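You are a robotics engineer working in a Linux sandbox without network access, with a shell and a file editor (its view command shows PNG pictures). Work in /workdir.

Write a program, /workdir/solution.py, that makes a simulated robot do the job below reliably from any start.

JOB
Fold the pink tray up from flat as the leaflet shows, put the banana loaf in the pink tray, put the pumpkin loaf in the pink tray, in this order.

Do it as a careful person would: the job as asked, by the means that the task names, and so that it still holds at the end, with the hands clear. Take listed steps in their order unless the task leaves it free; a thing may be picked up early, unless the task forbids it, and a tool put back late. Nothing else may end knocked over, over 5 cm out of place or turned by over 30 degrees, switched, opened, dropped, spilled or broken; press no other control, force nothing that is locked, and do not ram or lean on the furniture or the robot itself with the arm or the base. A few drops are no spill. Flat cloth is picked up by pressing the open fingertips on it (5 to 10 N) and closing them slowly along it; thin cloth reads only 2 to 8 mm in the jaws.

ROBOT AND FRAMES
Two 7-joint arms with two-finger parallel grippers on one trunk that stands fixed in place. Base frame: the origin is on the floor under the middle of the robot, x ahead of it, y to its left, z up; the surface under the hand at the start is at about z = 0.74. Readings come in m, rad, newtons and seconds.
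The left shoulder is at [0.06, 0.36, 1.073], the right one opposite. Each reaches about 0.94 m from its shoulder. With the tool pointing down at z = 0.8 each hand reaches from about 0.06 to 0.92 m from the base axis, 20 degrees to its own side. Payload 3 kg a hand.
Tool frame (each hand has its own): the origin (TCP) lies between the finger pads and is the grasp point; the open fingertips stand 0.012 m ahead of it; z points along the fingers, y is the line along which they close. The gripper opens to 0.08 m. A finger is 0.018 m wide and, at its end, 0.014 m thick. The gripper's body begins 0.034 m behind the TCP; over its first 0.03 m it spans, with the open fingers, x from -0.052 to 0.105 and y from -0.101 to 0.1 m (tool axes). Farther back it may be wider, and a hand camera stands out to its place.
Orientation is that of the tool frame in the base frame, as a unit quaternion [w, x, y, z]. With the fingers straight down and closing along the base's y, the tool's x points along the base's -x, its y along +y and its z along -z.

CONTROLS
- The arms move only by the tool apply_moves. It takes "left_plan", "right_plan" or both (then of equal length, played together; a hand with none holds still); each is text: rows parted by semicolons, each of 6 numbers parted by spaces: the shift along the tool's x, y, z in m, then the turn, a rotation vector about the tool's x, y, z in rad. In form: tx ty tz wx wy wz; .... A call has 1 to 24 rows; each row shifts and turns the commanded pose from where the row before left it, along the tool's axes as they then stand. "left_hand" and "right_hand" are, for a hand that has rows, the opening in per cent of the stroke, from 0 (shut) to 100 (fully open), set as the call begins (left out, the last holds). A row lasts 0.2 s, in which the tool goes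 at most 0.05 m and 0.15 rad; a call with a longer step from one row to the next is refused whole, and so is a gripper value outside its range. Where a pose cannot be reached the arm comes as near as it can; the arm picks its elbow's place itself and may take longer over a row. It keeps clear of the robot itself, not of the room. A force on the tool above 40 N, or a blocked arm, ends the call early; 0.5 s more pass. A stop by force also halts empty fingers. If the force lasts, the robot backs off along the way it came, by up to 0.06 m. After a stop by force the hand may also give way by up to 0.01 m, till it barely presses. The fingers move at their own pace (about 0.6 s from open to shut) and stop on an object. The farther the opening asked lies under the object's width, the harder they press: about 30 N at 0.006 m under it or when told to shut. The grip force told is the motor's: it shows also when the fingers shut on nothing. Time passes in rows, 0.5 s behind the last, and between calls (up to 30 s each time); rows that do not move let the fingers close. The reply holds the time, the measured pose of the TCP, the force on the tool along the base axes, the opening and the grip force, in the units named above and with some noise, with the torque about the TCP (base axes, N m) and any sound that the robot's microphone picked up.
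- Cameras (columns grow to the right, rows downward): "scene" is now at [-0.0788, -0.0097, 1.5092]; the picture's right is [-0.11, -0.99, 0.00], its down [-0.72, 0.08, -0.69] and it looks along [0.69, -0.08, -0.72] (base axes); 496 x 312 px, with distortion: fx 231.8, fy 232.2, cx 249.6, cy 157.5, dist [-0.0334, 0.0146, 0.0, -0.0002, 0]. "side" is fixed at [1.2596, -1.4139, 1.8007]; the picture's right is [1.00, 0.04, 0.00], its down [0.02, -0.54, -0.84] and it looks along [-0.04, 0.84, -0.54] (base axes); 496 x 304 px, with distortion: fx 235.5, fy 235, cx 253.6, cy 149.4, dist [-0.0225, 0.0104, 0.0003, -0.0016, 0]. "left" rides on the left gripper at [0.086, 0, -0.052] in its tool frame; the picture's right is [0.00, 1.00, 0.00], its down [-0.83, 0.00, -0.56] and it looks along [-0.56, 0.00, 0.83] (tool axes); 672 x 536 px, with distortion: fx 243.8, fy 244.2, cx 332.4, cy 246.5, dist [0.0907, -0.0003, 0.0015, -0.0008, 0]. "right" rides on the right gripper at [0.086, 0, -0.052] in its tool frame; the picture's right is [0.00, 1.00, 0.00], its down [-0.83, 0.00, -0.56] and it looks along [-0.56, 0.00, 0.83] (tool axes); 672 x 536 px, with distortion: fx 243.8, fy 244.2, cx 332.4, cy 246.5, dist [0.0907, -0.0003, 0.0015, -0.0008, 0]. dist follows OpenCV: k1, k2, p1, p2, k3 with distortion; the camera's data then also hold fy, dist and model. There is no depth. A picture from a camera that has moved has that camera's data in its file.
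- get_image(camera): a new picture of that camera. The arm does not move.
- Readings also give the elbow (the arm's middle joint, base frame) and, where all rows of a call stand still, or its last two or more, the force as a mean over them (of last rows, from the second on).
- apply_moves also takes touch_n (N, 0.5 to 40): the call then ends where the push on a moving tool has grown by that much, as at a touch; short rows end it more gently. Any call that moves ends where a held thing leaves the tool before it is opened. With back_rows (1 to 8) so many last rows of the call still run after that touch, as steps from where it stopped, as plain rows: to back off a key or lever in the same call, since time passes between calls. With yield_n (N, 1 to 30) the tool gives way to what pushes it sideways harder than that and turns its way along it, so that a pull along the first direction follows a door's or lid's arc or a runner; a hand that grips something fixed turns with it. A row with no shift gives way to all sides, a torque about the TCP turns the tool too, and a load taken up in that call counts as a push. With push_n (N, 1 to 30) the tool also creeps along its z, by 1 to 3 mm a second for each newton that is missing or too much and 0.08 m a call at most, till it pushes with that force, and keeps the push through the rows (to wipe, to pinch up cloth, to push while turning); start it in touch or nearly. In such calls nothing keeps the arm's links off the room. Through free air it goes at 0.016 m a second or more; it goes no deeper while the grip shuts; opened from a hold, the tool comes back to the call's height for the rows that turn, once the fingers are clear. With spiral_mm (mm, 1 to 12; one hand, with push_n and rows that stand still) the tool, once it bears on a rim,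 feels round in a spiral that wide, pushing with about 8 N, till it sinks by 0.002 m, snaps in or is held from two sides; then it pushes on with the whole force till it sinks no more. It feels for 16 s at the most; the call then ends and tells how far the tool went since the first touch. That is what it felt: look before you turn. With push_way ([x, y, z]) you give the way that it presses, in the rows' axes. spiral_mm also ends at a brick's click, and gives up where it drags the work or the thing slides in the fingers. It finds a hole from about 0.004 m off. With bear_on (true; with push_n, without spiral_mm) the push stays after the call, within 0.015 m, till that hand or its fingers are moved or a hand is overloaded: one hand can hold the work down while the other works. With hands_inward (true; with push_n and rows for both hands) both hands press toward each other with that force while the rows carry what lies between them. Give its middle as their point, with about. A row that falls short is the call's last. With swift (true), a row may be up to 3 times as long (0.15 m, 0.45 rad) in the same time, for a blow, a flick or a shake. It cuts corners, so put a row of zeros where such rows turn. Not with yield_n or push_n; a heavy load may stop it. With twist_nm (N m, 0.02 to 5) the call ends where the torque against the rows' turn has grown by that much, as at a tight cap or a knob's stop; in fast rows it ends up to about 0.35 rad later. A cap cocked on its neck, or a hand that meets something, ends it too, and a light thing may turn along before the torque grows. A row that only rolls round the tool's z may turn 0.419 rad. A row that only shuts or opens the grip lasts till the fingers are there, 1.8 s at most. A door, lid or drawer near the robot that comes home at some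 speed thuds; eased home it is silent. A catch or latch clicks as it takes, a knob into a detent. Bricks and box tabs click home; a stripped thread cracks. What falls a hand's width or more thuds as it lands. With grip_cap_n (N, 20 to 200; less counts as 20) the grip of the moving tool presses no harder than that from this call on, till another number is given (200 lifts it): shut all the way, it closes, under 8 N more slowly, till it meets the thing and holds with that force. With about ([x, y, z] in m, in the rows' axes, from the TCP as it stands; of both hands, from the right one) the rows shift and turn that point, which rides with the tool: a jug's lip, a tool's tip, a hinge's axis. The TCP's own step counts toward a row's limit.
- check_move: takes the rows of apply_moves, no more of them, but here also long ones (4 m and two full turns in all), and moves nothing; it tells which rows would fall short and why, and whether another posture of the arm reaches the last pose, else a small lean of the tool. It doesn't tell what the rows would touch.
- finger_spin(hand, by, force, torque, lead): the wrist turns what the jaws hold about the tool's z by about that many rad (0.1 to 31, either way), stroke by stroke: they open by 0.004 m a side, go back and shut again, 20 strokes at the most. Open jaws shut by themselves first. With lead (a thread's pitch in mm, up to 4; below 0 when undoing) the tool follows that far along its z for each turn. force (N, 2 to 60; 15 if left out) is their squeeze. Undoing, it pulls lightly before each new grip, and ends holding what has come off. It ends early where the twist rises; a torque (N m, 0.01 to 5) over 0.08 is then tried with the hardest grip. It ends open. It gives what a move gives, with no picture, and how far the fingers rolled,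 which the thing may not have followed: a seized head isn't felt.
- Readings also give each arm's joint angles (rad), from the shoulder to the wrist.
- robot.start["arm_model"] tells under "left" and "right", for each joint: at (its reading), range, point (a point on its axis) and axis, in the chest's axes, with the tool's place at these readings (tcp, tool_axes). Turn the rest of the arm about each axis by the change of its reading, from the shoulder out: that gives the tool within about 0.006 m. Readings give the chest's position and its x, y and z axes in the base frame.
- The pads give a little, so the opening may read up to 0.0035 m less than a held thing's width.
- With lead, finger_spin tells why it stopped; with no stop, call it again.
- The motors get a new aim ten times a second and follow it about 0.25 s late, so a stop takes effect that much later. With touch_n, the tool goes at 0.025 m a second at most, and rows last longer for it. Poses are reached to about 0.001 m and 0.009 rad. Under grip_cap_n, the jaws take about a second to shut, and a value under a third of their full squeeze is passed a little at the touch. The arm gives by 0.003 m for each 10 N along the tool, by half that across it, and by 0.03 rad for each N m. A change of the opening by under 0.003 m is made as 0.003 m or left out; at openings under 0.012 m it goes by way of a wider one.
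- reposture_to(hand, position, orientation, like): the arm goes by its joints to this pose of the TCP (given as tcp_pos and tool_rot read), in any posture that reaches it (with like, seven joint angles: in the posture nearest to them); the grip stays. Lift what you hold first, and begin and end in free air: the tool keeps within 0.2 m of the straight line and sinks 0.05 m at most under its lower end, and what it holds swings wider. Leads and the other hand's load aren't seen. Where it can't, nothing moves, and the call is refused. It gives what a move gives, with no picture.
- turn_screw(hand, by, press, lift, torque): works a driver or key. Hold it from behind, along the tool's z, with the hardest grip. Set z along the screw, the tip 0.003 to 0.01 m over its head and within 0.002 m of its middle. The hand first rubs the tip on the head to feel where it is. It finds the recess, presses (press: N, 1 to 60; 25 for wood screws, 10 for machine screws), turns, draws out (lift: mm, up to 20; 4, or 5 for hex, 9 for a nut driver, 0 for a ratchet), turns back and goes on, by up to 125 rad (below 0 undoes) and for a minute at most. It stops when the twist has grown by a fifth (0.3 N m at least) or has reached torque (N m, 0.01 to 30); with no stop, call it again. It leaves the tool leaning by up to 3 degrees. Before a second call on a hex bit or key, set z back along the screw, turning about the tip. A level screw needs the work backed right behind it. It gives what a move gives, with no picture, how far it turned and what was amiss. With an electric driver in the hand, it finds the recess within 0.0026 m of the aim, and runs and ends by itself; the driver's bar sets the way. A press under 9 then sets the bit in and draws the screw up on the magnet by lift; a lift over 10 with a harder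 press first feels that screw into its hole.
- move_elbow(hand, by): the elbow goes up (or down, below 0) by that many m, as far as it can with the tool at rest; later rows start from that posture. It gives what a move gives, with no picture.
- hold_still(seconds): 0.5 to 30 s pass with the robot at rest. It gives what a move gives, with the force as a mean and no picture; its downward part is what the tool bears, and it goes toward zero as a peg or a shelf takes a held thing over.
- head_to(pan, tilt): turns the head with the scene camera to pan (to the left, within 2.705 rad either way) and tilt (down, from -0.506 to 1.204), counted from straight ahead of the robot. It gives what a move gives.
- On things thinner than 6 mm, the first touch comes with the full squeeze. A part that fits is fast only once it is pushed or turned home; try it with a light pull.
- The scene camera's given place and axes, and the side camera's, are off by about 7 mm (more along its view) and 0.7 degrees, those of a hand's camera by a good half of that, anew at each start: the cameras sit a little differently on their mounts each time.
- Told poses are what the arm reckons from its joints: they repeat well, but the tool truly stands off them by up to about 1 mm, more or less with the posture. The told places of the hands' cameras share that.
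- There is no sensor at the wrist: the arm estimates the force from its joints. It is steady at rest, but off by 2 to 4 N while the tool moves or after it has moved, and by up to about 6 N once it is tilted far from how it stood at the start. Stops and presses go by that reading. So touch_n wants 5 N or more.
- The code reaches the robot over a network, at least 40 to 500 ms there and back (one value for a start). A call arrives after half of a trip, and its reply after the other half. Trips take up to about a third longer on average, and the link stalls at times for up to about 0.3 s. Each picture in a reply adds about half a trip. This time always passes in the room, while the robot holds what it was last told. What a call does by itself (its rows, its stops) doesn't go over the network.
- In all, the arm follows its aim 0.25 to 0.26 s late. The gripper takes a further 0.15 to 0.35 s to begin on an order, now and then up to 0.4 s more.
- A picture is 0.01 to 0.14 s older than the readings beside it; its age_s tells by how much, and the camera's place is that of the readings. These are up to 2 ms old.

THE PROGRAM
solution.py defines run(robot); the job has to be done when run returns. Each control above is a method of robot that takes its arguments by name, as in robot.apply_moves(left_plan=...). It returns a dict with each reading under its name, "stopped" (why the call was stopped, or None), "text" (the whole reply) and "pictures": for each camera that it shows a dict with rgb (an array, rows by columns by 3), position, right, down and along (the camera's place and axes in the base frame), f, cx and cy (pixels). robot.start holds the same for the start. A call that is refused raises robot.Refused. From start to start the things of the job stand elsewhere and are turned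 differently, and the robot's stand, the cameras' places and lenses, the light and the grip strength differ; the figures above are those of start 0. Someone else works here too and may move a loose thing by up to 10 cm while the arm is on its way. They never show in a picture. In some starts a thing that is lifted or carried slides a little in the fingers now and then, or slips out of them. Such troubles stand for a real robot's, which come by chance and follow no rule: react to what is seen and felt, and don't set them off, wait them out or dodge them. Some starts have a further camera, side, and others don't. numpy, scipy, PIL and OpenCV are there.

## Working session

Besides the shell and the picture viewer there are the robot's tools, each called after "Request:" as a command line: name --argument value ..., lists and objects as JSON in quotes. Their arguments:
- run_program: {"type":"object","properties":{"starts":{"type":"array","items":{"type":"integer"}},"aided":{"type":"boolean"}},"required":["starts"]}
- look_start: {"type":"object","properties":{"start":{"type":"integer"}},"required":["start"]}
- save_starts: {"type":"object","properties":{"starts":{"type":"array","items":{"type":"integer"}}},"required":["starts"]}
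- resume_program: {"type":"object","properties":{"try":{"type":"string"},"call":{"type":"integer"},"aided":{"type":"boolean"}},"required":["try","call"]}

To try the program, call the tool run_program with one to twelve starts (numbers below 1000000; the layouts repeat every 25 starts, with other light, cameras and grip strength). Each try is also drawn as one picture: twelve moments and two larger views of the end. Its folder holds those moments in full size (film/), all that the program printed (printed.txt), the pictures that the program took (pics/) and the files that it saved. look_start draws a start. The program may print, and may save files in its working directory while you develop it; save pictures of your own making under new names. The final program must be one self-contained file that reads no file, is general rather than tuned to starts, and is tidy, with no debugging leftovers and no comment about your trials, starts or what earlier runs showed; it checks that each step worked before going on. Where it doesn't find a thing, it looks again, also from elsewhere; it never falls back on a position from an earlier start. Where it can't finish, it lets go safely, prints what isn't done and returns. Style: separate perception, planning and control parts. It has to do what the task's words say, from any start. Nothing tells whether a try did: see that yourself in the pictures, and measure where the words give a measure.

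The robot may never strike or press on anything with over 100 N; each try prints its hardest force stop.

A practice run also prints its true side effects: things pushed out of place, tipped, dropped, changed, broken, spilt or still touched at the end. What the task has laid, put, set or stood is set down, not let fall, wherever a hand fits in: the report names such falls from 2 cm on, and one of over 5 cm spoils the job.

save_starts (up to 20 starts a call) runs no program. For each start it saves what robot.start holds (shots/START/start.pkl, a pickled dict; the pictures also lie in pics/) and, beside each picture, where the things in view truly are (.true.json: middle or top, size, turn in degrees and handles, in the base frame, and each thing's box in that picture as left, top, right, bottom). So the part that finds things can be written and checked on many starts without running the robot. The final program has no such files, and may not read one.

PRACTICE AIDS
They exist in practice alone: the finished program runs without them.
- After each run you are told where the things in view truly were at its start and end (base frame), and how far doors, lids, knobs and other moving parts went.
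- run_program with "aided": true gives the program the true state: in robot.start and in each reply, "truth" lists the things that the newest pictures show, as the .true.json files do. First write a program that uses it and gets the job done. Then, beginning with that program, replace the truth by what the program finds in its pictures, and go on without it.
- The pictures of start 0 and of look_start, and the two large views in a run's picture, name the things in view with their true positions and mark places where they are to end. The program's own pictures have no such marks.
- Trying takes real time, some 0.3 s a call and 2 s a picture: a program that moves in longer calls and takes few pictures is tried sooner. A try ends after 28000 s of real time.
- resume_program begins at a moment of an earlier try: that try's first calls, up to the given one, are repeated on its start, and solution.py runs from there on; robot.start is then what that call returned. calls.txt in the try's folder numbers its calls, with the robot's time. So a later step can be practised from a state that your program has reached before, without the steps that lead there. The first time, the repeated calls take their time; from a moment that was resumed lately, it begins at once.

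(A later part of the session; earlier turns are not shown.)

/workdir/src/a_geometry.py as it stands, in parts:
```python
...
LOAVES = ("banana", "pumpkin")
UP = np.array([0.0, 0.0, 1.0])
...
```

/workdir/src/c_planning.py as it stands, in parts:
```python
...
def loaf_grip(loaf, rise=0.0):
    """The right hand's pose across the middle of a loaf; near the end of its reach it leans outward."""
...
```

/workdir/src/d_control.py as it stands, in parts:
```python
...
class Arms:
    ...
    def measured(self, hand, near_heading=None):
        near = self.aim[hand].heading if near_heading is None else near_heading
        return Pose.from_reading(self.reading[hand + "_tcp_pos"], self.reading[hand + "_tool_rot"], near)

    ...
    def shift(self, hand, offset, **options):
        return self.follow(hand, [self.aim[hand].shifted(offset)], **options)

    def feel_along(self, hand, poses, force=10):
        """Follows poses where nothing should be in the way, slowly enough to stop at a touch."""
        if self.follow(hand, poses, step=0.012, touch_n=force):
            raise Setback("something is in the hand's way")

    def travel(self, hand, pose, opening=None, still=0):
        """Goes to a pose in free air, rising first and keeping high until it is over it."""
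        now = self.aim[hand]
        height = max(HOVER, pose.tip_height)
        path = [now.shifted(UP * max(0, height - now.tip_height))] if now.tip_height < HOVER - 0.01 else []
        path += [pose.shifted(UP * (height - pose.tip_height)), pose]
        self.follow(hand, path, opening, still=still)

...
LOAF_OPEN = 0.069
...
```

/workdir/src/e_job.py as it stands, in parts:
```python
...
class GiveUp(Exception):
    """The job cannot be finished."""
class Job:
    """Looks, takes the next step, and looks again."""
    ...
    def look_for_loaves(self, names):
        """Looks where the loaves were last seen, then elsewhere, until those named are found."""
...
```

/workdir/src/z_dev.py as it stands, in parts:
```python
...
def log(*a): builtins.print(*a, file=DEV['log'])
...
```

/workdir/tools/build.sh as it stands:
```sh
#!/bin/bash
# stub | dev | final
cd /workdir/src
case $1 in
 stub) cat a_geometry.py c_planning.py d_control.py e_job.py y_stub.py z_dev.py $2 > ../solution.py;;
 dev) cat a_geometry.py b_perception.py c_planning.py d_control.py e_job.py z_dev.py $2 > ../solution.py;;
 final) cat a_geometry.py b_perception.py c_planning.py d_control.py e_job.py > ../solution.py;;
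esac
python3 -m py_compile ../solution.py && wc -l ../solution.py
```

Request:
run_program --starts '[2,6,12,33,30,26]' --aided true

```text
start 2: the program ran to its end; ended at 798 s after 609 calls; force stops 0; side effects: none; picture: runs/046_start2/film.png
truly, at the start (base frame, m): pink tray middle [0.734, 0.159, 0.741], turned 81.0 degrees; banana loaf middle [0.656, -0.284, 0.771], turned -34.0 degrees; pink tray inside top [0.73, 0.159, 0.743], turned 81.0 degrees; pumpkin loaf middle [0.707, -0.208, 0.771], turned -34.0 degrees; loaf board middle [0.682, -0.246, 0.744], turned -34.0 degrees; pink tray left inner wall middle [0.708, -0.009, 0.741], turned to 0.0 degrees (shut 90.0, open 0.0); pink tray back wall middle [0.63, 0.175, 0.741], turned to -0.0 degrees (shut 90.0, open 0.0); pink tray right back ear middle [0.649, 0.289, 0.741], turned to 0.0 degrees (shut 90.0, open 0.0); pink tray left wall top middle [0.712, 0.02, 0.741], turned to 0.0 degrees (shut 90.0, open 0.0); pink tray left back ear middle [0.613, 0.061, 0.741], turned to 0.0 degrees (shut 90.0, open 0.0); pink tray left outer wall middle [0.717, 0.05, 0.741], turned to 0.0 degrees (shut 90.0, open 0.0); pink tray right outer wall middle [0.751, 0.267, 0.741], turned to 0.0 degrees (shut 90.0, open 0.0); pink tray left front ear middle [0.819, 0.028, 0.741], turned to 0.0 degrees (shut 90.0, open 0.0); pink tray right wall top middle [0.756, 0.297, 0.741], turned to 0.0 degrees (shut 90.0, open 0.0); pink tray right inner wall middle [0.76, 0.326, 0.741], turned to 0.0 degrees (shut 90.0, open 0.0); pink tray front wall middle [0.838, 0.142, 0.741], turned to 0.0 degrees (shut 90.0, open 0.0)
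truly, at the end (base frame, m): pink tray middle [0.621, -0.001, 0.741], turned -180.0 degrees; banana loaf middle [0.616, 0.048, 0.766], turned 0.0 degrees; pink tray inside top [0.621, -0.005, 0.743], turned -180.0 degrees; pumpkin loaf middle [0.614, -0.022, 0.766], turned 0.0 degrees; loaf board middle [0.682, -0.246, 0.744], turned -34.0 degrees; pink tray right back ear middle [0.541, -0.045, 0.767], turned to 89.6 degrees (shut 90.0, open 0.0); pink tray back wall middle [0.621, -0.08, 0.768], turned to 89.4 degrees (shut 90.0, open 0.0); pink tray right wall top middle [0.541, -0.001, 0.795], turned to 89.9 degrees (shut 90.0, open 0.0); pink tray right outer wall middle [0.537, -0.001, 0.768], turned to 89.5 degrees (shut 90.0, open 0.0); pink tray right inner wall middle [0.544, -0.001, 0.768], turned to 89.4 degrees (shut 90.0, open 0.0); pink tray left back ear middle [0.701, -0.044, 0.767], turned to 89.6 degrees (shut 90.0, open 0.0); pink tray left wall top middle [0.701, 0.0, 0.795], turned to 89.3 degrees (shut 90.0, open 0.0); pink tray left inner wall middle [0.697, 0.0, 0.768], turned to 89.9 degrees (shut 90.0, open 0.0); pink tray left outer wall middle [0.704, 0.0, 0.768], turned to 89.5 degrees (shut 90.0, open 0.0); pink tray front wall middle [0.62, 0.079, 0.768], turned to 89.4 degrees (shut 90.0, open 0.0)
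truly, parts that move: pink tray left inner wall turns from 90 (shut) to 0 (open) degrees: 0 at the start, 0 to 109.6 on the way, 89.9 at the end; pink tray back wall turns from 90 (shut) to 0 (open) degrees: -0 at the start, -0 to 139.9 on the way, 89.4 at the end; pink tray right back ear turns from 90 (shut) to 0 (open) degrees: 0 at the start, -7.1 to 160.5 on the way, 89.6 at the end; pink tray left wall top turns from 90 (shut) to 0 (open) degrees: 0 at the start, -0.2 to 99.1 on the way, 89.3 at the end; pink tray left back ear turns from 90 (shut) to 0 (open) degrees: 0 at the start, -7.1 to 163.2 on the way, 89.6 at the end; pink tray left outer wall turns from 90 (shut) to 0 (open) degrees: 0 at the start, -0.9 to 90.5 on the way, 89.5 at the end; pink tray right outer wall turns from 90 (shut) to 0 (open) degrees: 0 at the start, -1.4 to 90.5 on the way, 89.5 at the end; pink tray left front ear turns from 90 (shut) to 0 (open) degrees: 0 at the start, -9.5 to 161.5 on the way, 89.6 at the end
#609 The tray is folded and both loaves lie in it.
#609 END real 767

start 6: the program ran to its end; ended at 966 s after 652 calls; force stops 0; side effects: none; picture: runs/046_start6/film.png
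truly, at the start (base frame, m): pink tray middle [0.703, 0.038, 0.741], turned -99.0 degrees; banana loaf middle [0.645, -0.248, 0.771], turned -144.0 degrees; pink tray inside top [0.707, 0.037, 0.743], turned -99.0 degrees; pumpkin loaf middle [0.7, -0.322, 0.771], turned -144.0 degrees; pink tray left front ear middle [0.617, 0.168, 0.741], turned to 0.0 degrees (shut 90.0, open 0.0); pink tray front wall middle [0.599, 0.054, 0.741], turned to 0.0 degrees (shut 90.0, open 0.0); pink tray left outer wall middle [0.72, 0.147, 0.741], turned to 0.0 degrees (shut 90.0, open 0.0); pink tray left wall top middle [0.724, 0.176, 0.741], turned to 0.0 degrees (shut 90.0, open 0.0); pink tray left inner wall middle [0.728, 0.205, 0.741], turned to 0.0 degrees (shut 90.0, open 0.0); loaf board middle [0.673, -0.285, 0.744], turned -144.0 degrees; pink tray left back ear middle [0.824, 0.137, 0.741], turned to 0.0 degrees (shut 90.0, open 0.0); pink tray right front ear middle [0.583, -0.061, 0.741], turned to 0.0 degrees (shut 90.0, open 0.0); pink tray back wall middle [0.808, 0.022, 0.741], turned to 0.0 degrees (shut 90.0, open 0.0); pink tray right outer wall middle [0.687, -0.071, 0.741], turned to 0.0 degrees (shut 90.0, open 0.0); pink tray right wall top middle [0.683, -0.1, 0.741], turned to 0.0 degrees (shut 90.0, open 0.0); pink tray right inner wall middle [0.678, -0.129, 0.741], turned to 0.0 degrees (shut 90.0, open 0.0)
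truly, at the end (base frame, m): pink tray middle [0.622, 0.001, 0.741], turned -180.0 degrees; banana loaf middle [0.618, 0.047, 0.766], turned -179.0 degrees; pink tray inside top [0.622, -0.003, 0.743], turned -180.0 degrees; pumpkin loaf middle [0.619, -0.022, 0.766], turned -179.0 degrees; loaf board middle [0.673, -0.285, 0.744], turned -144.0 degrees; pink tray right back ear middle [0.542, -0.043, 0.767], turned to 89.6 degrees (shut 90.0, open 0.0); pink tray back wall middle [0.622, -0.079, 0.768], turned to 89.4 degrees (shut 90.0, open 0.0); pink tray right wall top middle [0.541, 0.0, 0.795], turned to 89.4 degrees (shut 90.0, open 0.0); pink tray right outer wall middle [0.538, 0.0, 0.768], turned to 89.5 degrees (shut 90.0, open 0.0); pink tray right inner wall middle [0.545, 0.0, 0.768], turned to 89.8 degrees (shut 90.0, open 0.0); pink tray right front ear middle [0.541, 0.044, 0.767], turned to 89.6 degrees (shut 90.0, open 0.0); pink tray left back ear middle [0.702, -0.043, 0.767], turned to 89.6 degrees (shut 90.0, open 0.0); pink tray left wall top middle [0.702, 0.001, 0.795], turned to 88.2 degrees (shut 90.0, open 0.0); pink tray left inner wall middle [0.698, 0.001, 0.769], turned to 91.0 degrees (shut 90.0, open 0.0); pink tray left outer wall middle [0.705, 0.001, 0.768], turned to 89.5 degrees (shut 90.0, open 0.0); pink tray front wall middle [0.621, 0.08, 0.768], turned to 89.4 degrees (shut 90.0, open 0.0)
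truly, parts that move: pink tray left front ear turns from 90 (shut) to 0 (open) degrees: 0 at the start, -13.8 to 159.9 on the way, 89.6 at the end; pink tray front wall turns from 90 (shut) to 0 (open) degrees: 0 at the start, 0 to 143 on the way, 89.4 at the end; pink tray left outer wall turns from 90 (shut) to 0 (open) degrees: 0 at the start, -2.8 to 90.5 on the way, 89.5 at the end; pink tray left wall top turns from 90 (shut) to 0 (open) degrees: 0 at the start, -0.2 to 99.3 on the way, 88.2 at the end; pink tray left inner wall turns from 90 (shut) to 0 (open) degrees: 0 at the start, 0 to 109 on the way, 91 at the end; pink tray left back ear turns from 90 (shut) to 0 (open) degrees: 0 at the start, -12.3 to 162.2 on the way, 89.6 at the end; pink tray right front ear turns from 90 (shut) to 0 (open) degrees: 0 at the start, -13.8 to 162.9 on the way, 89.6 at the end; pink tray back wall turns from 90 (shut) to 0 (open) degrees: 0 at the start, 0 to 142.3 on the way, 89.4 at the end
#533 picking the banana loaf up: the loaf is not held well
#652 The tray is folded and both loaves lie in it.
#652 END real 904

start 12: the program ran to its end; ended at 922 s after 608 calls; force stops 0; side effects: none; picture: runs/046_start12/film.png
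truly, at the start (base frame, m): pink tray middle [0.678, 0.049, 0.741], turned -104.0 degrees; banana loaf middle [0.758, -0.364, 0.771], turned 107.0 degrees; pink tray inside top [0.682, 0.048, 0.743], turned -104.0 degrees; pumpkin loaf middle [0.67, -0.39, 0.771], turned 107.0 degrees; pink tray front wall middle [0.576, 0.074, 0.741], turned to 0.0 degrees (shut 90.0, open 0.0); pink tray right front ear middle [0.55, -0.039, 0.741], turned to 0.0 degrees (shut 90.0, open 0.0); pink tray left front ear middle [0.604, 0.186, 0.741], turned to 0.0 degrees (shut 90.0, open 0.0); pink tray right outer wall middle [0.652, -0.058, 0.741], turned to 0.0 degrees (shut 90.0, open 0.0); pink tray right wall top middle [0.645, -0.087, 0.741], turned to 0.0 degrees (shut 90.0, open 0.0); pink tray left outer wall middle [0.704, 0.155, 0.741], turned to 0.0 degrees (shut 90.0, open 0.0); pink tray right inner wall middle [0.638, -0.116, 0.741], turned to 0.0 degrees (shut 90.0, open 0.0); pink tray left wall top middle [0.712, 0.184, 0.741], turned to 0.0 degrees (shut 90.0, open 0.0); loaf board middle [0.714, -0.377, 0.744], turned 107.0 degrees; pink tray left inner wall middle [0.719, 0.213, 0.741], turned to 0.0 degrees (shut 90.0, open 0.0); pink tray back wall middle [0.781, 0.023, 0.741], turned to 0.0 degrees (shut 90.0, open 0.0); pink tray right back ear middle [0.752, -0.088, 0.741], turned to 0.0 degrees (shut 90.0, open 0.0)
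truly, at the end (base frame, m): pink tray middle [0.622, 0.0, 0.741], turned -180.0 degrees; banana loaf middle [0.617, 0.05, 0.766], turned 1.0 degrees; pink tray inside top [0.622, -0.004, 0.743], turned -180.0 degrees; pumpkin loaf middle [0.614, -0.02, 0.766], turned 0.0 degrees; pink tray back wall middle [0.623, -0.079, 0.768], turned to 89.4 degrees (shut 90.0, open 0.0); pink tray right wall top middle [0.542, 0.0, 0.795], turned to 90.1 degrees (shut 90.0, open 0.0); pink tray right outer wall middle [0.539, -0.001, 0.768], turned to 89.5 degrees (shut 90.0, open 0.0); pink tray right inner wall middle [0.546, 0.0, 0.768], turned to 89.1 degrees (shut 90.0, open 0.0); loaf board middle [0.714, -0.377, 0.744], turned 107.0 degrees; pink tray left back ear middle [0.703, -0.043, 0.767], turned to 89.6 degrees (shut 90.0, open 0.0); pink tray left wall top middle [0.703, 0.0, 0.795], turned to 89.2 degrees (shut 90.0, open 0.0); pink tray left inner wall middle [0.699, 0.0, 0.769], turned to 90.0 degrees (shut 90.0, open 0.0); pink tray left outer wall middle [0.706, 0.0, 0.768], turned to 89.5 degrees (shut 90.0, open 0.0); pink tray front wall middle [0.622, 0.079, 0.768], turned to 89.4 degrees (shut 90.0, open 0.0)
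truly, parts that move: pink tray front wall turns from 90 (shut) to 0 (open) degrees: 0 at the start, 0 to 142.1 on the way, 89.4 at the end; pink tray right front ear turns from 90 (shut) to 0 (open) degrees: 0 at the start, -11.9 to 161.2 on the way, 89.6 at the end; pink tray left front ear turns from 90 (shut) to 0 (open) degrees: 0 at the start, -11.9 to 161.6 on the way, 89.6 at the end; pink tray right outer wall turns from 90 (shut) to 0 (open) degrees: 0 at the start, -1.7 to 90.5 on the way, 89.5 at the end; pink tray right wall top turns from 90 (shut) to 0 (open) degrees: 0 at the start, -0.2 to 99.7 on the way, 90.1 at the end; pink tray left outer wall turns from 90 (shut) to 0 (open) degrees: 0 at the start, -0.4 to 90.5 on the way, 89.5 at the end; pink tray right inner wall turns from 90 (shut) to 0 (open) degrees: 0 at the start, 0 to 106.2 on the way, 89.1 at the end; pink tray left wall top turns from 90 (shut) to 0 (open) degrees: 0 at the start, -0.1 to 99.2 on the way, 89.2 at the end
#608 The tray is folded and both loaves lie in it.
#608 END real 853

start 33: the program ran to its end; ended at 939 s after 598 calls; force stops 0; side effects: none; picture: runs/046_start33/film.png
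truly, at the start (base frame, m): pink tray middle [0.704, 0.226, 0.741], turned 128.0 degrees; banana loaf middle [0.711, -0.059, 0.771], turned 171.0 degrees; pink tray inside top [0.701, 0.224, 0.743], turned 128.0 degrees; pumpkin loaf middle [0.697, -0.15, 0.771], turned 171.0 degrees; loaf board middle [0.704, -0.105, 0.744], turned 171.0 degrees; pink tray right inner wall middle [0.601, 0.36, 0.741], turned to 0.0 degrees (shut 90.0, open 0.0); pink tray right wall top middle [0.619, 0.337, 0.741], turned to 0.0 degrees (shut 90.0, open 0.0); pink tray right back ear middle [0.551, 0.254, 0.741], turned to 0.0 degrees (shut 90.0, open 0.0); pink tray right outer wall middle [0.637, 0.313, 0.741], turned to 0.0 degrees (shut 90.0, open 0.0); pink tray right front ear middle [0.717, 0.381, 0.741], turned to 0.0 degrees (shut 90.0, open 0.0); pink tray left back ear middle [0.692, 0.071, 0.741], turned to 0.0 degrees (shut 90.0, open 0.0); pink tray back wall middle [0.621, 0.162, 0.741], turned to 0.0 degrees (shut 90.0, open 0.0); pink tray front wall middle [0.788, 0.29, 0.741], turned to 0.0 degrees (shut 90.0, open 0.0); pink tray left inner wall middle [0.808, 0.092, 0.741], turned to 0.0 degrees (shut 90.0, open 0.0); pink tray left wall top middle [0.79, 0.115, 0.741], turned to 0.0 degrees (shut 90.0, open 0.0); pink tray left outer wall middle [0.772, 0.139, 0.741], turned to 0.0 degrees (shut 90.0, open 0.0)
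truly, at the end (base frame, m): pink tray middle [0.63, 0.12, 0.741], turned 0.0 degrees; banana loaf middle [0.628, 0.167, 0.766], turned -179.0 degrees; pink tray inside top [0.63, 0.124, 0.743], turned 0.0 degrees; pumpkin loaf middle [0.628, 0.097, 0.766], turned -180.0 degrees; loaf board middle [0.704, -0.105, 0.744], turned 171.0 degrees; pink tray front wall middle [0.63, 0.041, 0.768], turned to 89.4 degrees (shut 90.0, open 0.0); pink tray left front ear middle [0.55, 0.076, 0.767], turned to 89.6 degrees (shut 90.0, open 0.0); pink tray back wall middle [0.63, 0.2, 0.768], turned to 89.4 degrees (shut 90.0, open 0.0); pink tray left back ear middle [0.55, 0.164, 0.767], turned to 89.6 degrees (shut 90.0, open 0.0)
truly, parts that move: pink tray right inner wall turns from 90 (shut) to 0 (open) degrees: 0 at the start, 0 to 108.9 on the way, 91.7 at the end; pink tray right wall top turns from 90 (shut) to 0 (open) degrees: 0 at the start, -0.2 to 99.1 on the way, 87.5 at the end; pink tray right back ear turns from 90 (shut) to 0 (open) degrees: 0 at the start, -8.7 to 159.8 on the way, 89.6 at the end; pink tray right outer wall turns from 90 (shut) to 0 (open) degrees: 0 at the start, -0.9 to 90.5 on the way, 89.5 at the end; pink tray right front ear turns from 90 (shut) to 0 (open) degrees: 0 at the start, -8.3 to 162.6 on the way, 89.6 at the end; pink tray left back ear turns from 90 (shut) to 0 (open) degrees: 0 at the start, -8.7 to 162.4 on the way, 89.6 at the end; pink tray back wall turns from 90 (shut) to 0 (open) degrees: 0 at the start, 0 to 140.6 on the way, 89.4 at the end; pink tray front wall turns from 90 (shut) to 0 (open) degrees: 0 at the start, 0 to 140.5 on the way, 89.4 at the end
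#598 The tray is folded and both loaves lie in it.
#598 END real 869

start 30: the program ran to its end; ended at 737 s after 596 calls; force stops 0; side effects: none; picture: runs/046_start30/film.png
truly, at the start (base frame, m): pink tray middle [0.742, 0.271, 0.741], turned -72.0 degrees; banana loaf middle [0.779, -0.076, 0.771], turned 90.0 degrees; pink tray inside top [0.745, 0.273, 0.743], turned -72.0 degrees; pumpkin loaf middle [0.687, -0.076, 0.771], turned 90.0 degrees; pink tray left front ear middle [0.607, 0.349, 0.741], turned to 0.0 degrees (shut 90.0, open 0.0); pink tray front wall middle [0.641, 0.239, 0.741], turned to 0.0 degrees (shut 90.0, open 0.0); pink tray left outer wall middle [0.708, 0.376, 0.741], turned to 0.0 degrees (shut 90.0, open 0.0); pink tray left wall top middle [0.699, 0.404, 0.741], turned to 0.0 degrees (shut 90.0, open 0.0); pink tray left inner wall middle [0.69, 0.432, 0.741], turned to 0.0 degrees (shut 90.0, open 0.0); pink tray right front ear middle [0.678, 0.129, 0.741], turned to 0.0 degrees (shut 90.0, open 0.0); loaf board middle [0.733, -0.076, 0.744], turned 90.0 degrees; pink tray right outer wall middle [0.775, 0.167, 0.741], turned to 0.0 degrees (shut 90.0, open 0.0); pink tray left back ear middle [0.805, 0.413, 0.741], turned to 0.0 degrees (shut 90.0, open 0.0); pink tray right wall top middle [0.785, 0.138, 0.741], turned to 0.0 degrees (shut 90.0, open 0.0); pink tray back wall middle [0.842, 0.304, 0.741], turned to 0.0 degrees (shut 90.0, open 0.0); pink tray right inner wall middle [0.794, 0.11, 0.741], turned to 0.0 degrees (shut 90.0, open 0.0)
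truly, at the end (base frame, m): pink tray middle [0.63, 0.125, 0.741], turned -180.0 degrees; banana loaf middle [0.627, 0.173, 0.766], turned 0.0 degrees; pink tray inside top [0.63, 0.121, 0.743], turned -180.0 degrees; pumpkin loaf middle [0.627, 0.104, 0.766], turned 0.0 degrees; loaf board middle [0.733, -0.076, 0.744], turned 90.0 degrees; pink tray back wall middle [0.63, 0.046, 0.768], turned to 89.4 degrees (shut 90.0, open 0.0); pink tray right back ear middle [0.55, 0.082, 0.767], turned to 89.6 degrees (shut 90.0, open 0.0); pink tray front wall middle [0.63, 0.205, 0.768], turned to 89.4 degrees (shut 90.0, open 0.0); pink tray right front ear middle [0.55, 0.169, 0.767], turned to 89.6 degrees (shut 90.0, open 0.0)
truly, parts that move: pink tray left front ear turns from 90 (shut) to 0 (open) degrees: 0 at the start, -7.1 to 162.3 on the way, 89.6 at the end; pink tray front wall turns from 90 (shut) to 0 (open) degrees: 0 at the start, 0 to 139.9 on the way, 89.4 at the end; pink tray left outer wall turns from 90 (shut) to 0 (open) degrees: 0 at the start, -0.7 to 90.5 on the way, 89.5 at the end; pink tray left wall top turns from 90 (shut) to 0 (open) degrees: 0 at the start, -0.2 to 99.1 on the way, 88.1 at the end; pink tray left inner wall turns from 90 (shut) to 0 (open) degrees: 0 at the start, 0 to 111.4 on the way, 91.1 at the end; pink tray right front ear turns from 90 (shut) to 0 (open) degrees: 0 at the start, -7.1 to 162.2 on the way, 89.6 at the end; pink tray right outer wall turns from 90 (shut) to 0 (open) degrees: 0 at the start, -1.1 to 90.5 on the way, 89.5 at the end; pink tray left back ear turns from 90 (shut) to 0 (open) degrees: 0 at the start, -7.2 to 162.1 on the way, 89.6 at the end
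#596 The tray is folded and both loaves lie in it.
#596 END real 728

start 26: the program ran to its end; ended at 967 s after 607 calls; force stops 0; side effects: none; picture: runs/046_start26/film.png
truly, at the start (base frame, m): pink tray middle [0.711, 0.183, 0.741], turned 95.0 degrees; banana loaf middle [0.809, -0.296, 0.771], turned 4.0 degrees; pink tray inside top [0.707, 0.183, 0.743], turned 95.0 degrees; pumpkin loaf middle [0.803, -0.205, 0.771], turned 4.0 degrees; pink tray back wall middle [0.606, 0.174, 0.741], turned to -0.0 degrees (shut 90.0, open 0.0); pink tray right back ear middle [0.597, 0.289, 0.741], turned to 0.0 degrees (shut 90.0, open 0.0); pink tray right outer wall middle [0.701, 0.293, 0.741], turned to 0.0 degrees (shut 90.0, open 0.0); pink tray right wall top middle [0.699, 0.323, 0.741], turned to 0.0 degrees (shut 90.0, open 0.0); pink tray left back ear middle [0.618, 0.059, 0.741], turned to 0.0 degrees (shut 90.0, open 0.0); pink tray right inner wall middle [0.696, 0.352, 0.741], turned to 0.0 degrees (shut 90.0, open 0.0); loaf board middle [0.806, -0.25, 0.744], turned 4.0 degrees; pink tray left outer wall middle [0.721, 0.074, 0.741], turned to 0.0 degrees (shut 90.0, open 0.0); pink tray left wall top middle [0.724, 0.044, 0.741], turned to 0.0 degrees (shut 90.0, open 0.0); pink tray front wall middle [0.817, 0.193, 0.741], turned to 0.0 degrees (shut 90.0, open 0.0); pink tray right front ear middle [0.805, 0.308, 0.741], turned to 0.0 degrees (shut 90.0, open 0.0); pink tray left inner wall middle [0.727, 0.015, 0.741], turned to 0.0 degrees (shut 90.0, open 0.0)
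truly, at the end (base frame, m): pink tray middle [0.67, -0.006, 0.741], turned 180.0 degrees; banana loaf middle [0.67, 0.042, 0.766], turned -1.0 degrees; pink tray inside top [0.67, -0.01, 0.743], turned 180.0 degrees; pumpkin loaf middle [0.668, -0.028, 0.766], turned -1.0 degrees; pink tray right back ear middle [0.589, -0.049, 0.767], turned to 89.6 degrees (shut 90.0, open 0.0); pink tray back wall middle [0.669, -0.085, 0.768], turned to 89.4 degrees (shut 90.0, open 0.0); pink tray right wall top middle [0.589, -0.005, 0.795], turned to 89.4 degrees (shut 90.0, open 0.0); pink tray right outer wall middle [0.586, -0.005, 0.768], turned to 89.5 degrees (shut 90.0, open 0.0); pink tray right inner wall middle [0.593, -0.005, 0.768], turned to 89.8 degrees (shut 90.0, open 0.0); pink tray right front ear middle [0.59, 0.038, 0.767], turned to 89.6 degrees (shut 90.0, open 0.0); loaf board middle [0.806, -0.25, 0.744], turned 4.0 degrees; pink tray left back ear middle [0.749, -0.05, 0.767], turned to 89.6 degrees (shut 90.0, open 0.0); pink tray left wall top middle [0.75, -0.006, 0.795], turned to 89.3 degrees (shut 90.0, open 0.0); pink tray left inner wall middle [0.746, -0.006, 0.768], turned to 90.0 degrees (shut 90.0, open 0.0)
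truly, parts that move: pink tray back wall turns from 90 (shut) to 0 (open) degrees: -0 at the start, -0 to 141.3 on the way, 89.4 at the end; pink tray right back ear turns from 90 (shut) to 0 (open) degrees: 0 at the start, -10.2 to 159.3 on the way, 89.6 at the end; pink tray right outer wall turns from 90 (shut) to 0 (open) degrees: 0 at the start, -1.7 to 90.5 on the way, 89.5 at the end; pink tray right wall top turns from 90 (shut) to 0 (open) degrees: 0 at the start, -0.1 to 99.9 on the way, 89.4 at the end; pink tray left back ear turns from 90 (shut) to 0 (open) degrees: 0 at the start, -10.2 to 162.3 on the way, 89.6 at the end; pink tray right inner wall turns from 90 (shut) to 0 (open) degrees: 0 at the start, 0 to 106.6 on the way, 89.8 at the end; pink tray left outer wall turns from 90 (shut) to 0 (open) degrees: 0 at the start, -0.7 to 90.5 on the way, 89.5 at the end; pink tray left wall top turns from 90 (shut) to 0 (open) degrees: 0 at the start, -0.1 to 99.2 on the way, 89.3 at the end
#607 The tray is folded and both loaves lie in it.
#607 END real 897
```

```bash
cd /workdir; awk '/#50[0-9]|#5[1-6][0-9]/' runs/046_start6/log.txt | cut -c1-170 | head -60; for s in 2 6 12 33 30 26; do grep -h "shut #" runs/046_start$s/log.txt | awk '{printf "%s ", $3}'; echo " postures: $(grep -c posture runs/046_start$s/log.txt)"; done; grep -h NOTE runs/046_start*/log.txt | sed 's/#[0-9]*//' | sort | uniq -c | sort -rn | head
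```

```text
   loaves #501   true b(0.645 -0.248 0.771 y-144 t0) p(0.700 -0.322 0.771 y-144 t0)
   see #501 (0.6227 0.0003 -89.3) 89 90 90|90 90 90|89 90 90|90 90 90 m0.04 err [ 0.7 -0.7  0.7] fold 2
   loaves #504 b(0.646 -0.249 0.771 y37) p(0.701 -0.322 0.771 y36)  true b(0.645 -0.248 0.771 y-144 t0) p(0.700 -0.322 0.771 y-144 t0)
   loaf #507 (0.645 -0.248 0.772 y37)  true b(0.645 -0.248 0.771 y-144 t0) p(0.700 -0.322 0.771 y-144 t0)
      held #513 tip 0.0340 op 0.0442 ff 10.2 F [1.6, -0.1, 1.0] stopped in row 3 (right hand): the held thing left the tool;
      held #514 tip 0.0340 op 0.0488 ff 19.6 F [1.6, -0.1, 1.4] 
      held #516 tip 0.0481 op 0.0492 ff 0.2 F [0.4, 1.6, -0.8] 
      held #518 tip 0.0478 op 0.0492 ff 0.1 F [0.5, 1.5, -0.9] 
   loaf #519 (0.645 -0.249 0.775 y217)  true b(0.646 -0.248 0.771 y-143 t0) p(0.700 -0.322 0.771 y-144 t0)
      held #521 tip 0.0430 op 0.0495 ff 0.1 F [0.7, 1.1, -0.1] stopped in row 4 (right hand): the force on the tool changed
      held #523 tip 0.0453 op 0.0492 ff 0.2 F [1.4, 2.1, -0.4] 
      held #525 tip 0.0433 op 0.0492 ff 0.1 F [0.9, 1.2, -0.7] stopped in row 3 (right hand): the force on the tool changed
      held #527 tip 0.0457 op 0.0492 ff 0.0 F [1.7, 1.5, -2.9] 
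      held #529 tip 0.0436 op 0.0492 ff 0.1 F [1.0, 0.7, -1.4] stopped in row 2 (right hand): the force on the tool changed
      held #531 tip 0.0436 op 0.0564 ff 0.1 F [1.0, 0.8, -1.6] 
      held #533 tip 0.1002 op 0.0564 ff 0.0 F [0.9, 0.4, -1.5] 
#501-533 t=826 picking the banana loaf up FAILED
   loaves #538 b(0.646 -0.248 0.771 y37) p(0.702 -0.323 0.771 y37)  true b(0.645 -0.248 0.771 y-143 t0) p(0.700 -0.322 0.771 y-144 t0)
   loaves #541   true b(0.645 -0.248 0.771 y-143 t0) p(0.700 -0.322 0.771 y-144 t0)
   see #541 (0.6225 0.0003 -89.4) 89 90 90|90 90 90|89 90 90|90 90 90 m0.05 err [ 0.5 -0.7  0.6] fold 2
   loaves #544 b(0.645 -0.249 0.771 y37) p(0.700 -0.322 0.771 y36)  true b(0.645 -0.248 0.771 y-143 t0) p(0.700 -0.322 0.771 y-144 t0)
   loaf #547 (0.645 -0.248 0.772 y38)  true b(0.645 -0.248 0.771 y-143 t0) p(0.700 -0.322 0.771 y-144 t0)
      held #553 tip 0.0331 op 0.0475 ff 4.3 F [0.3, 1.2, 1.8] stopped in row 2 (right hand): the held thing left the tool;
      held #554 tip 0.0331 op 0.0472 ff 3.6 F [0.3, 1.3, 1.8] 
      held #556 tip 0.0466 op 0.0472 ff 4.1 F [1.7, 1.0, -2.8] 
      held #558 tip 0.0466 op 0.0472 ff 3.8 F [1.6, 1.1, -2.6] 
   loaf #559 (0.647 -0.247 0.781 y217)  true b(0.646 -0.248 0.785 y-143 t0) p(0.700 -0.322 0.771 y-144 t0)
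#541-559 t=852 picking the banana loaf up
      held #561 tip 0.0466 op 0.0472 ff 4.2 F [1.6, 1.0, -2.6] 
   loaf #562 (0.647 -0.247 0.781 y217)  true b(0.646 -0.248 0.785 y-143 t0) p(0.700 -0.322 0.771 y-144 t0)
      held #564 tip 0.1000 op 0.0472 ff 4.1 F [1.2, 1.6, -5.2] 
      held #566 tip 0.0992 op 0.0472 ff 3.8 F [1.4, 0.0, -1.6] 
      held #568 tip 0.0997 op 0.0472 ff 3.7 F [0.7, -0.1, -2.2] 
   loaf #569 (0.626 0.016 0.835 y180)  true b(0.622 0.016 0.838 y-180 t0) p(0.700 -0.322 0.771 y-144 t0)
   see #569 (0.6218 0.0000 -89.2) 89 90 90|90 90 90|89 90 90|90 90 90 m0.03 err [-0.2 -1.   0.8] fold 2
#559-577 t=875 setting the banana loaf down
0.0094 0.0094 0.0094 0.0094  postures: 7
0.0092 0.0092 0.0175 0.0092 0.0092  postures: 8
0.0092 0.0092 0.0092 0.0092  postures: 8
0.0163 0.0094 0.0094 0.0094 0.0094  postures: 4
0.0090 0.0092 0.0092 0.0092  postures: 6
0.0093 0.0093 0.0093 0.0093  postures: 6
     12    NOTE  heard: click, click
```

View /workdir/runs/046_start6/film.png

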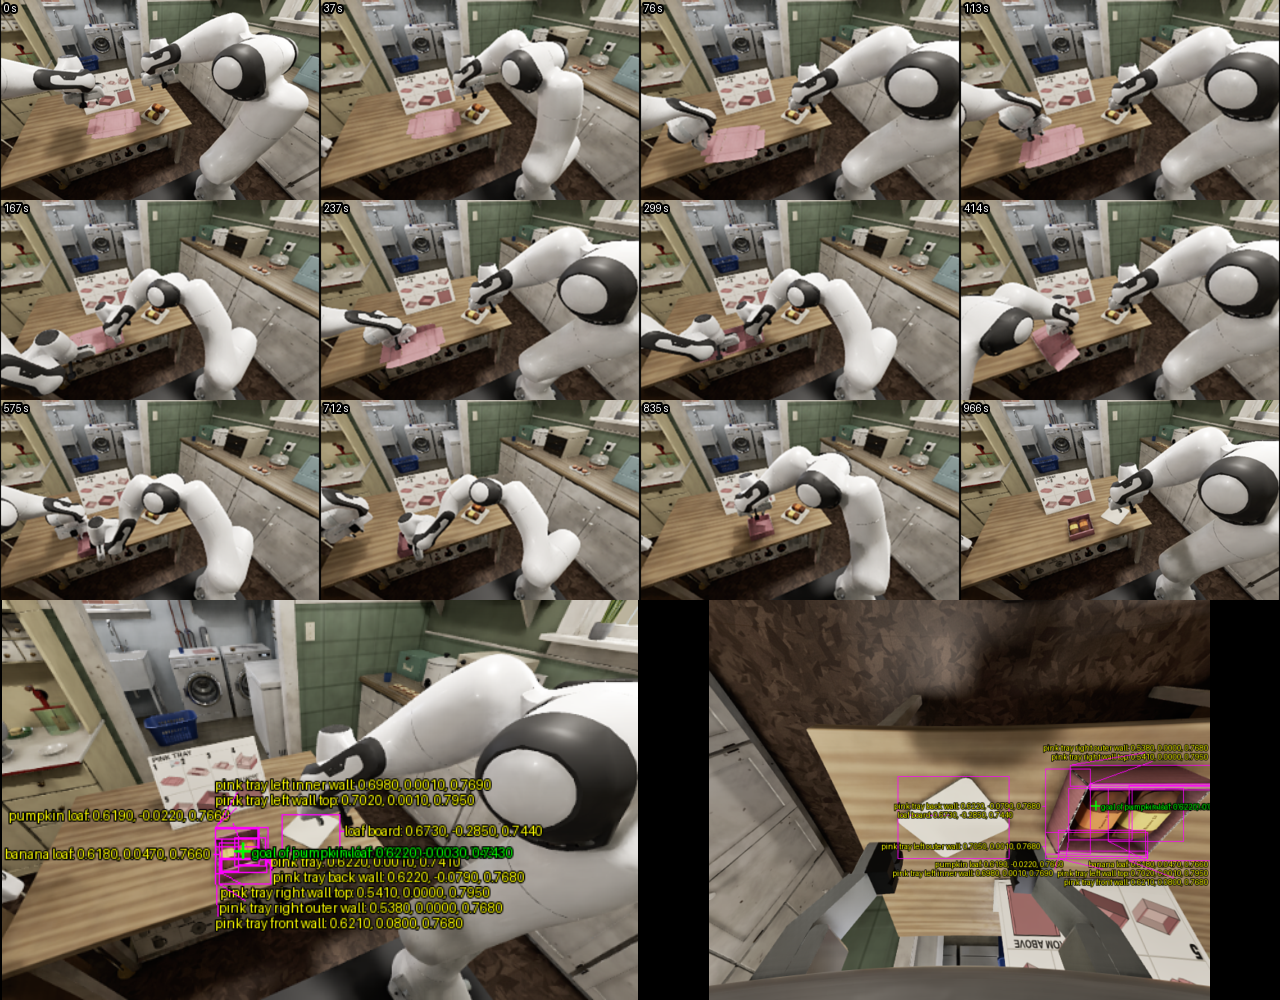

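```bash
cd /workdir; for d in runs/04[016]_*; do awk -v d=$d '/ loaf #/{p=NR} /held #/ && $4<0.037 && $4>0.03 && NR-p<=3 {printf "%s %s op %s ff %s %s | ", (NR-p==1? "\n" d:""), $2,$6,$8, ($15==""?"":"row" $16)}' $d/log.txt; done | cut -c6-200; echo; sed -n '511,515p;551,555p' runs/046_start6/calls.txt; ls tmp tools; ls *.md 2>/dev/null
```

```text
041_start0 #483 op 0.0496 ff 2.5  |  #484 op 0.0496 ff 2.6  | 
041_start0 #547 op 0.0481 ff 3.6 row2 |  #548 op 0.0481 ff 4.1  | 
041_start11 #504 op 0.0485 ff 2.5 row2 |  #505 op 0.0485 ff 3.0  | 
041_start11 #570 op 0.0495 ff 2.4  |  #571 op 0.0495 ff 2.1  | 
041_start30 #506 op 0.0493 ff 3.2  |  #507 op 0.0493 ff 3.1  | 
041_start4 #509 op 0.0495 ff 2.6  |  #510 op 0.0495 ff 2.5  | 
041_start4 #573 op 0.0495 ff 2.3  |  #574 op 0.0495 ff 2.6  | 
041_start7 #508 op 0.0487 ff 3.2 row2 |  #509 op 0.0487 ff 2.8  | 
041_start7 #574 op 0.0487 ff 2.7 row3 |  #575 op 0.0490 ff 3.0  | 
041_start9 #483 op 0.0496 ff 1.9  |  #484 op 0.0496 ff 2.3  |  #569 op 0.0496 ff 3.4 row16 | 
046_start12 #510 op 0.0498 ff 2.7  |  #511 op 0.0498 ff 2.3  | 
046_start12 #574 op 0.0497 ff 2.3  |  #575 op 0.0497 ff 2.7  | 
046_start2 #510 op 0.0475 ff 3.7 row2 |  #511 op 0.0475 ff 4.2  | 
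046_start2 #574 op 0.0436 ff 11.3 row2 |  #575 op 0.0497 ff 1.5  | 
046_start26 #511 op 0.0496 ff 2.7  |  #512 op 0.0496 ff 2.3  | 
046_start26 #573 op 0.0493 ff 1.9 row3 |  #574 op 0.0493 ff 2.9  | 
046_start30 #505 op 0.0493 ff 1.8 row3 |  #506 op 0.0496 ff 2.8  | 
046_start30 #563 op 0.0498 ff 2.3  |  #564 op 0.0498 ff 2.1  | 
046_start33 #508 op 0.0497 ff 2.3  |  #509 op 0.0497 ff 2.2  | 
046_start33 #564 op 0.0487 ff 2.4 row3 |  #565 op 0.0487 ff 2.3  | 
046_start6 #513 op 0.0442 ff 10.2 row3 |  #514 op 0.0488 ff 19.6  | 
046_start6 #553 op 0.0475 ff 4.3 row2 |  #554 op 0.0472 ff 3.6  | 
046_start6 #617 op 0.0475 ff 4.0 row2 |  #618 op 0.0475 ff 3.9  | 

511 804.1 s apply_moves
512 804.5 s check_move
513 806.3 s apply_moves
514 807.7 s hold_still
515 808.0 s check_move
551 845.4 s apply_moves
552 845.7 s check_move
553 847.2 s apply_moves
554 848.7 s hold_still
555 849.0 s check_move
tmp:
a.png
b.png
e1.py
e2.py
e3.py
extra.py
f1.py
f2.py
f3.py
f4.py
f5.py
f6.py
f7.py
f8.py
g1.py
g2.py
g3.py
g4.py
g5.py
g6.py
h1.py
h2.py
k1.py
k2.py
k5.py
m.png
mounts.pkl
mounts_true.pkl
p1.py
p2.py
p3.py

tools:
build.sh
data.py
e1.py
e2.py
e3.py
e4.py
e5.py
e6.py
e7.py
ed.py
geo.py
k1.py
k2.py
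kin.py
lib0.py
lib1.py
mk.sh
prim.py
resume.py
st.py
v1.py
vis.py
NOTES.mdawk: fatal: cannot open file `runs/040_start1/log.txt' for reading: No such file or directory
awk: fatal: cannot open file `runs/040_start10/log.txt' for reading: No such file or directory
awk: fatal: cannot open file `runs/040_start5/log.txt' for reading: No such file or directory
awk: fatal: cannot open file `runs/040_start8/log.txt' for reading: No such file or directory
```

```bash
cd /workdir; grep -l -i "loaf" runs/0{1,2,3}*/printed.txt | head -20
```

```text
runs/031_start0/printed.txt
runs/032_start0/printed.txt
runs/036_start0/printed.txt
runs/039_start3/printed.txt
```

```bash
cd /workdir; cat > tmp/p4.py <<'E'

Z = "0 0 0 0 0 0"
def probe(job):
    a = job.arms; r = a.robot.r
    job.look_for_loaves(LOAVES)
    def jaws(op, rows=1, plan=Z, **kw):
        rep = r.apply_moves(right_plan="; ".join([plan] * rows), right_hand=op / 0.08 * 100, **kw)
        return '%.1f/%.1f%s' % (rep['right_opening'] * 1e3, rep['right_finger_force'], ' STOP' + rep['stopped'][15:16] if rep['stopped'] else '')
    def still():
        rep = r.hold_still(seconds=0.6); return 'h%.1f/%.1f' % (rep['right_opening'] * 1e3, rep['right_finger_force'])
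    def lift():
        s = ''
        for z in (-0.002, 0.002):
            rep = r.apply_moves(right_plan="; ".join(["0 0 %f 0 0 0" % z] * 2)); s += ' m%.1f/%.1f%s' % (rep['right_opening'] * 1e3, rep['right_finger_force'], ' STOP' if rep['stopped'] else '')
        return s
    methods = {'B one row': lambda: [jaws(0.049)], 'C staged': lambda: [jaws(0.055), jaws(0.049)], 'D staged3': lambda: [jaws(0.056), jaws(0.0525), jaws(0.049)], 'A three rows': lambda: [jaws(0.049, 3)]}
    for name, m in methods.items():
        loaf = job.loaves['banana' if name[0] in 'BD' else 'pumpkin']
        a.aim['right'] = a.measured('right')
        a.travel('right', loaf_grip(loaf, 0.06), LOAF_OPEN); a.feel_along('right', [loaf_grip(loaf)])
        for k in range(10):
            log(name, *m(), still(), lift()); jaws(LOAF_OPEN)
        a.reading = r.hold_still(seconds=0.5); a.aim['right'] = a.measured('right'); a.shift('right', UP * 0.08)
    raise GiveUp('probe')
Job.survey = probe
E
tools/build.sh dev /workdir/tmp/p4.py
```

```text
1634 ../solution.py
```

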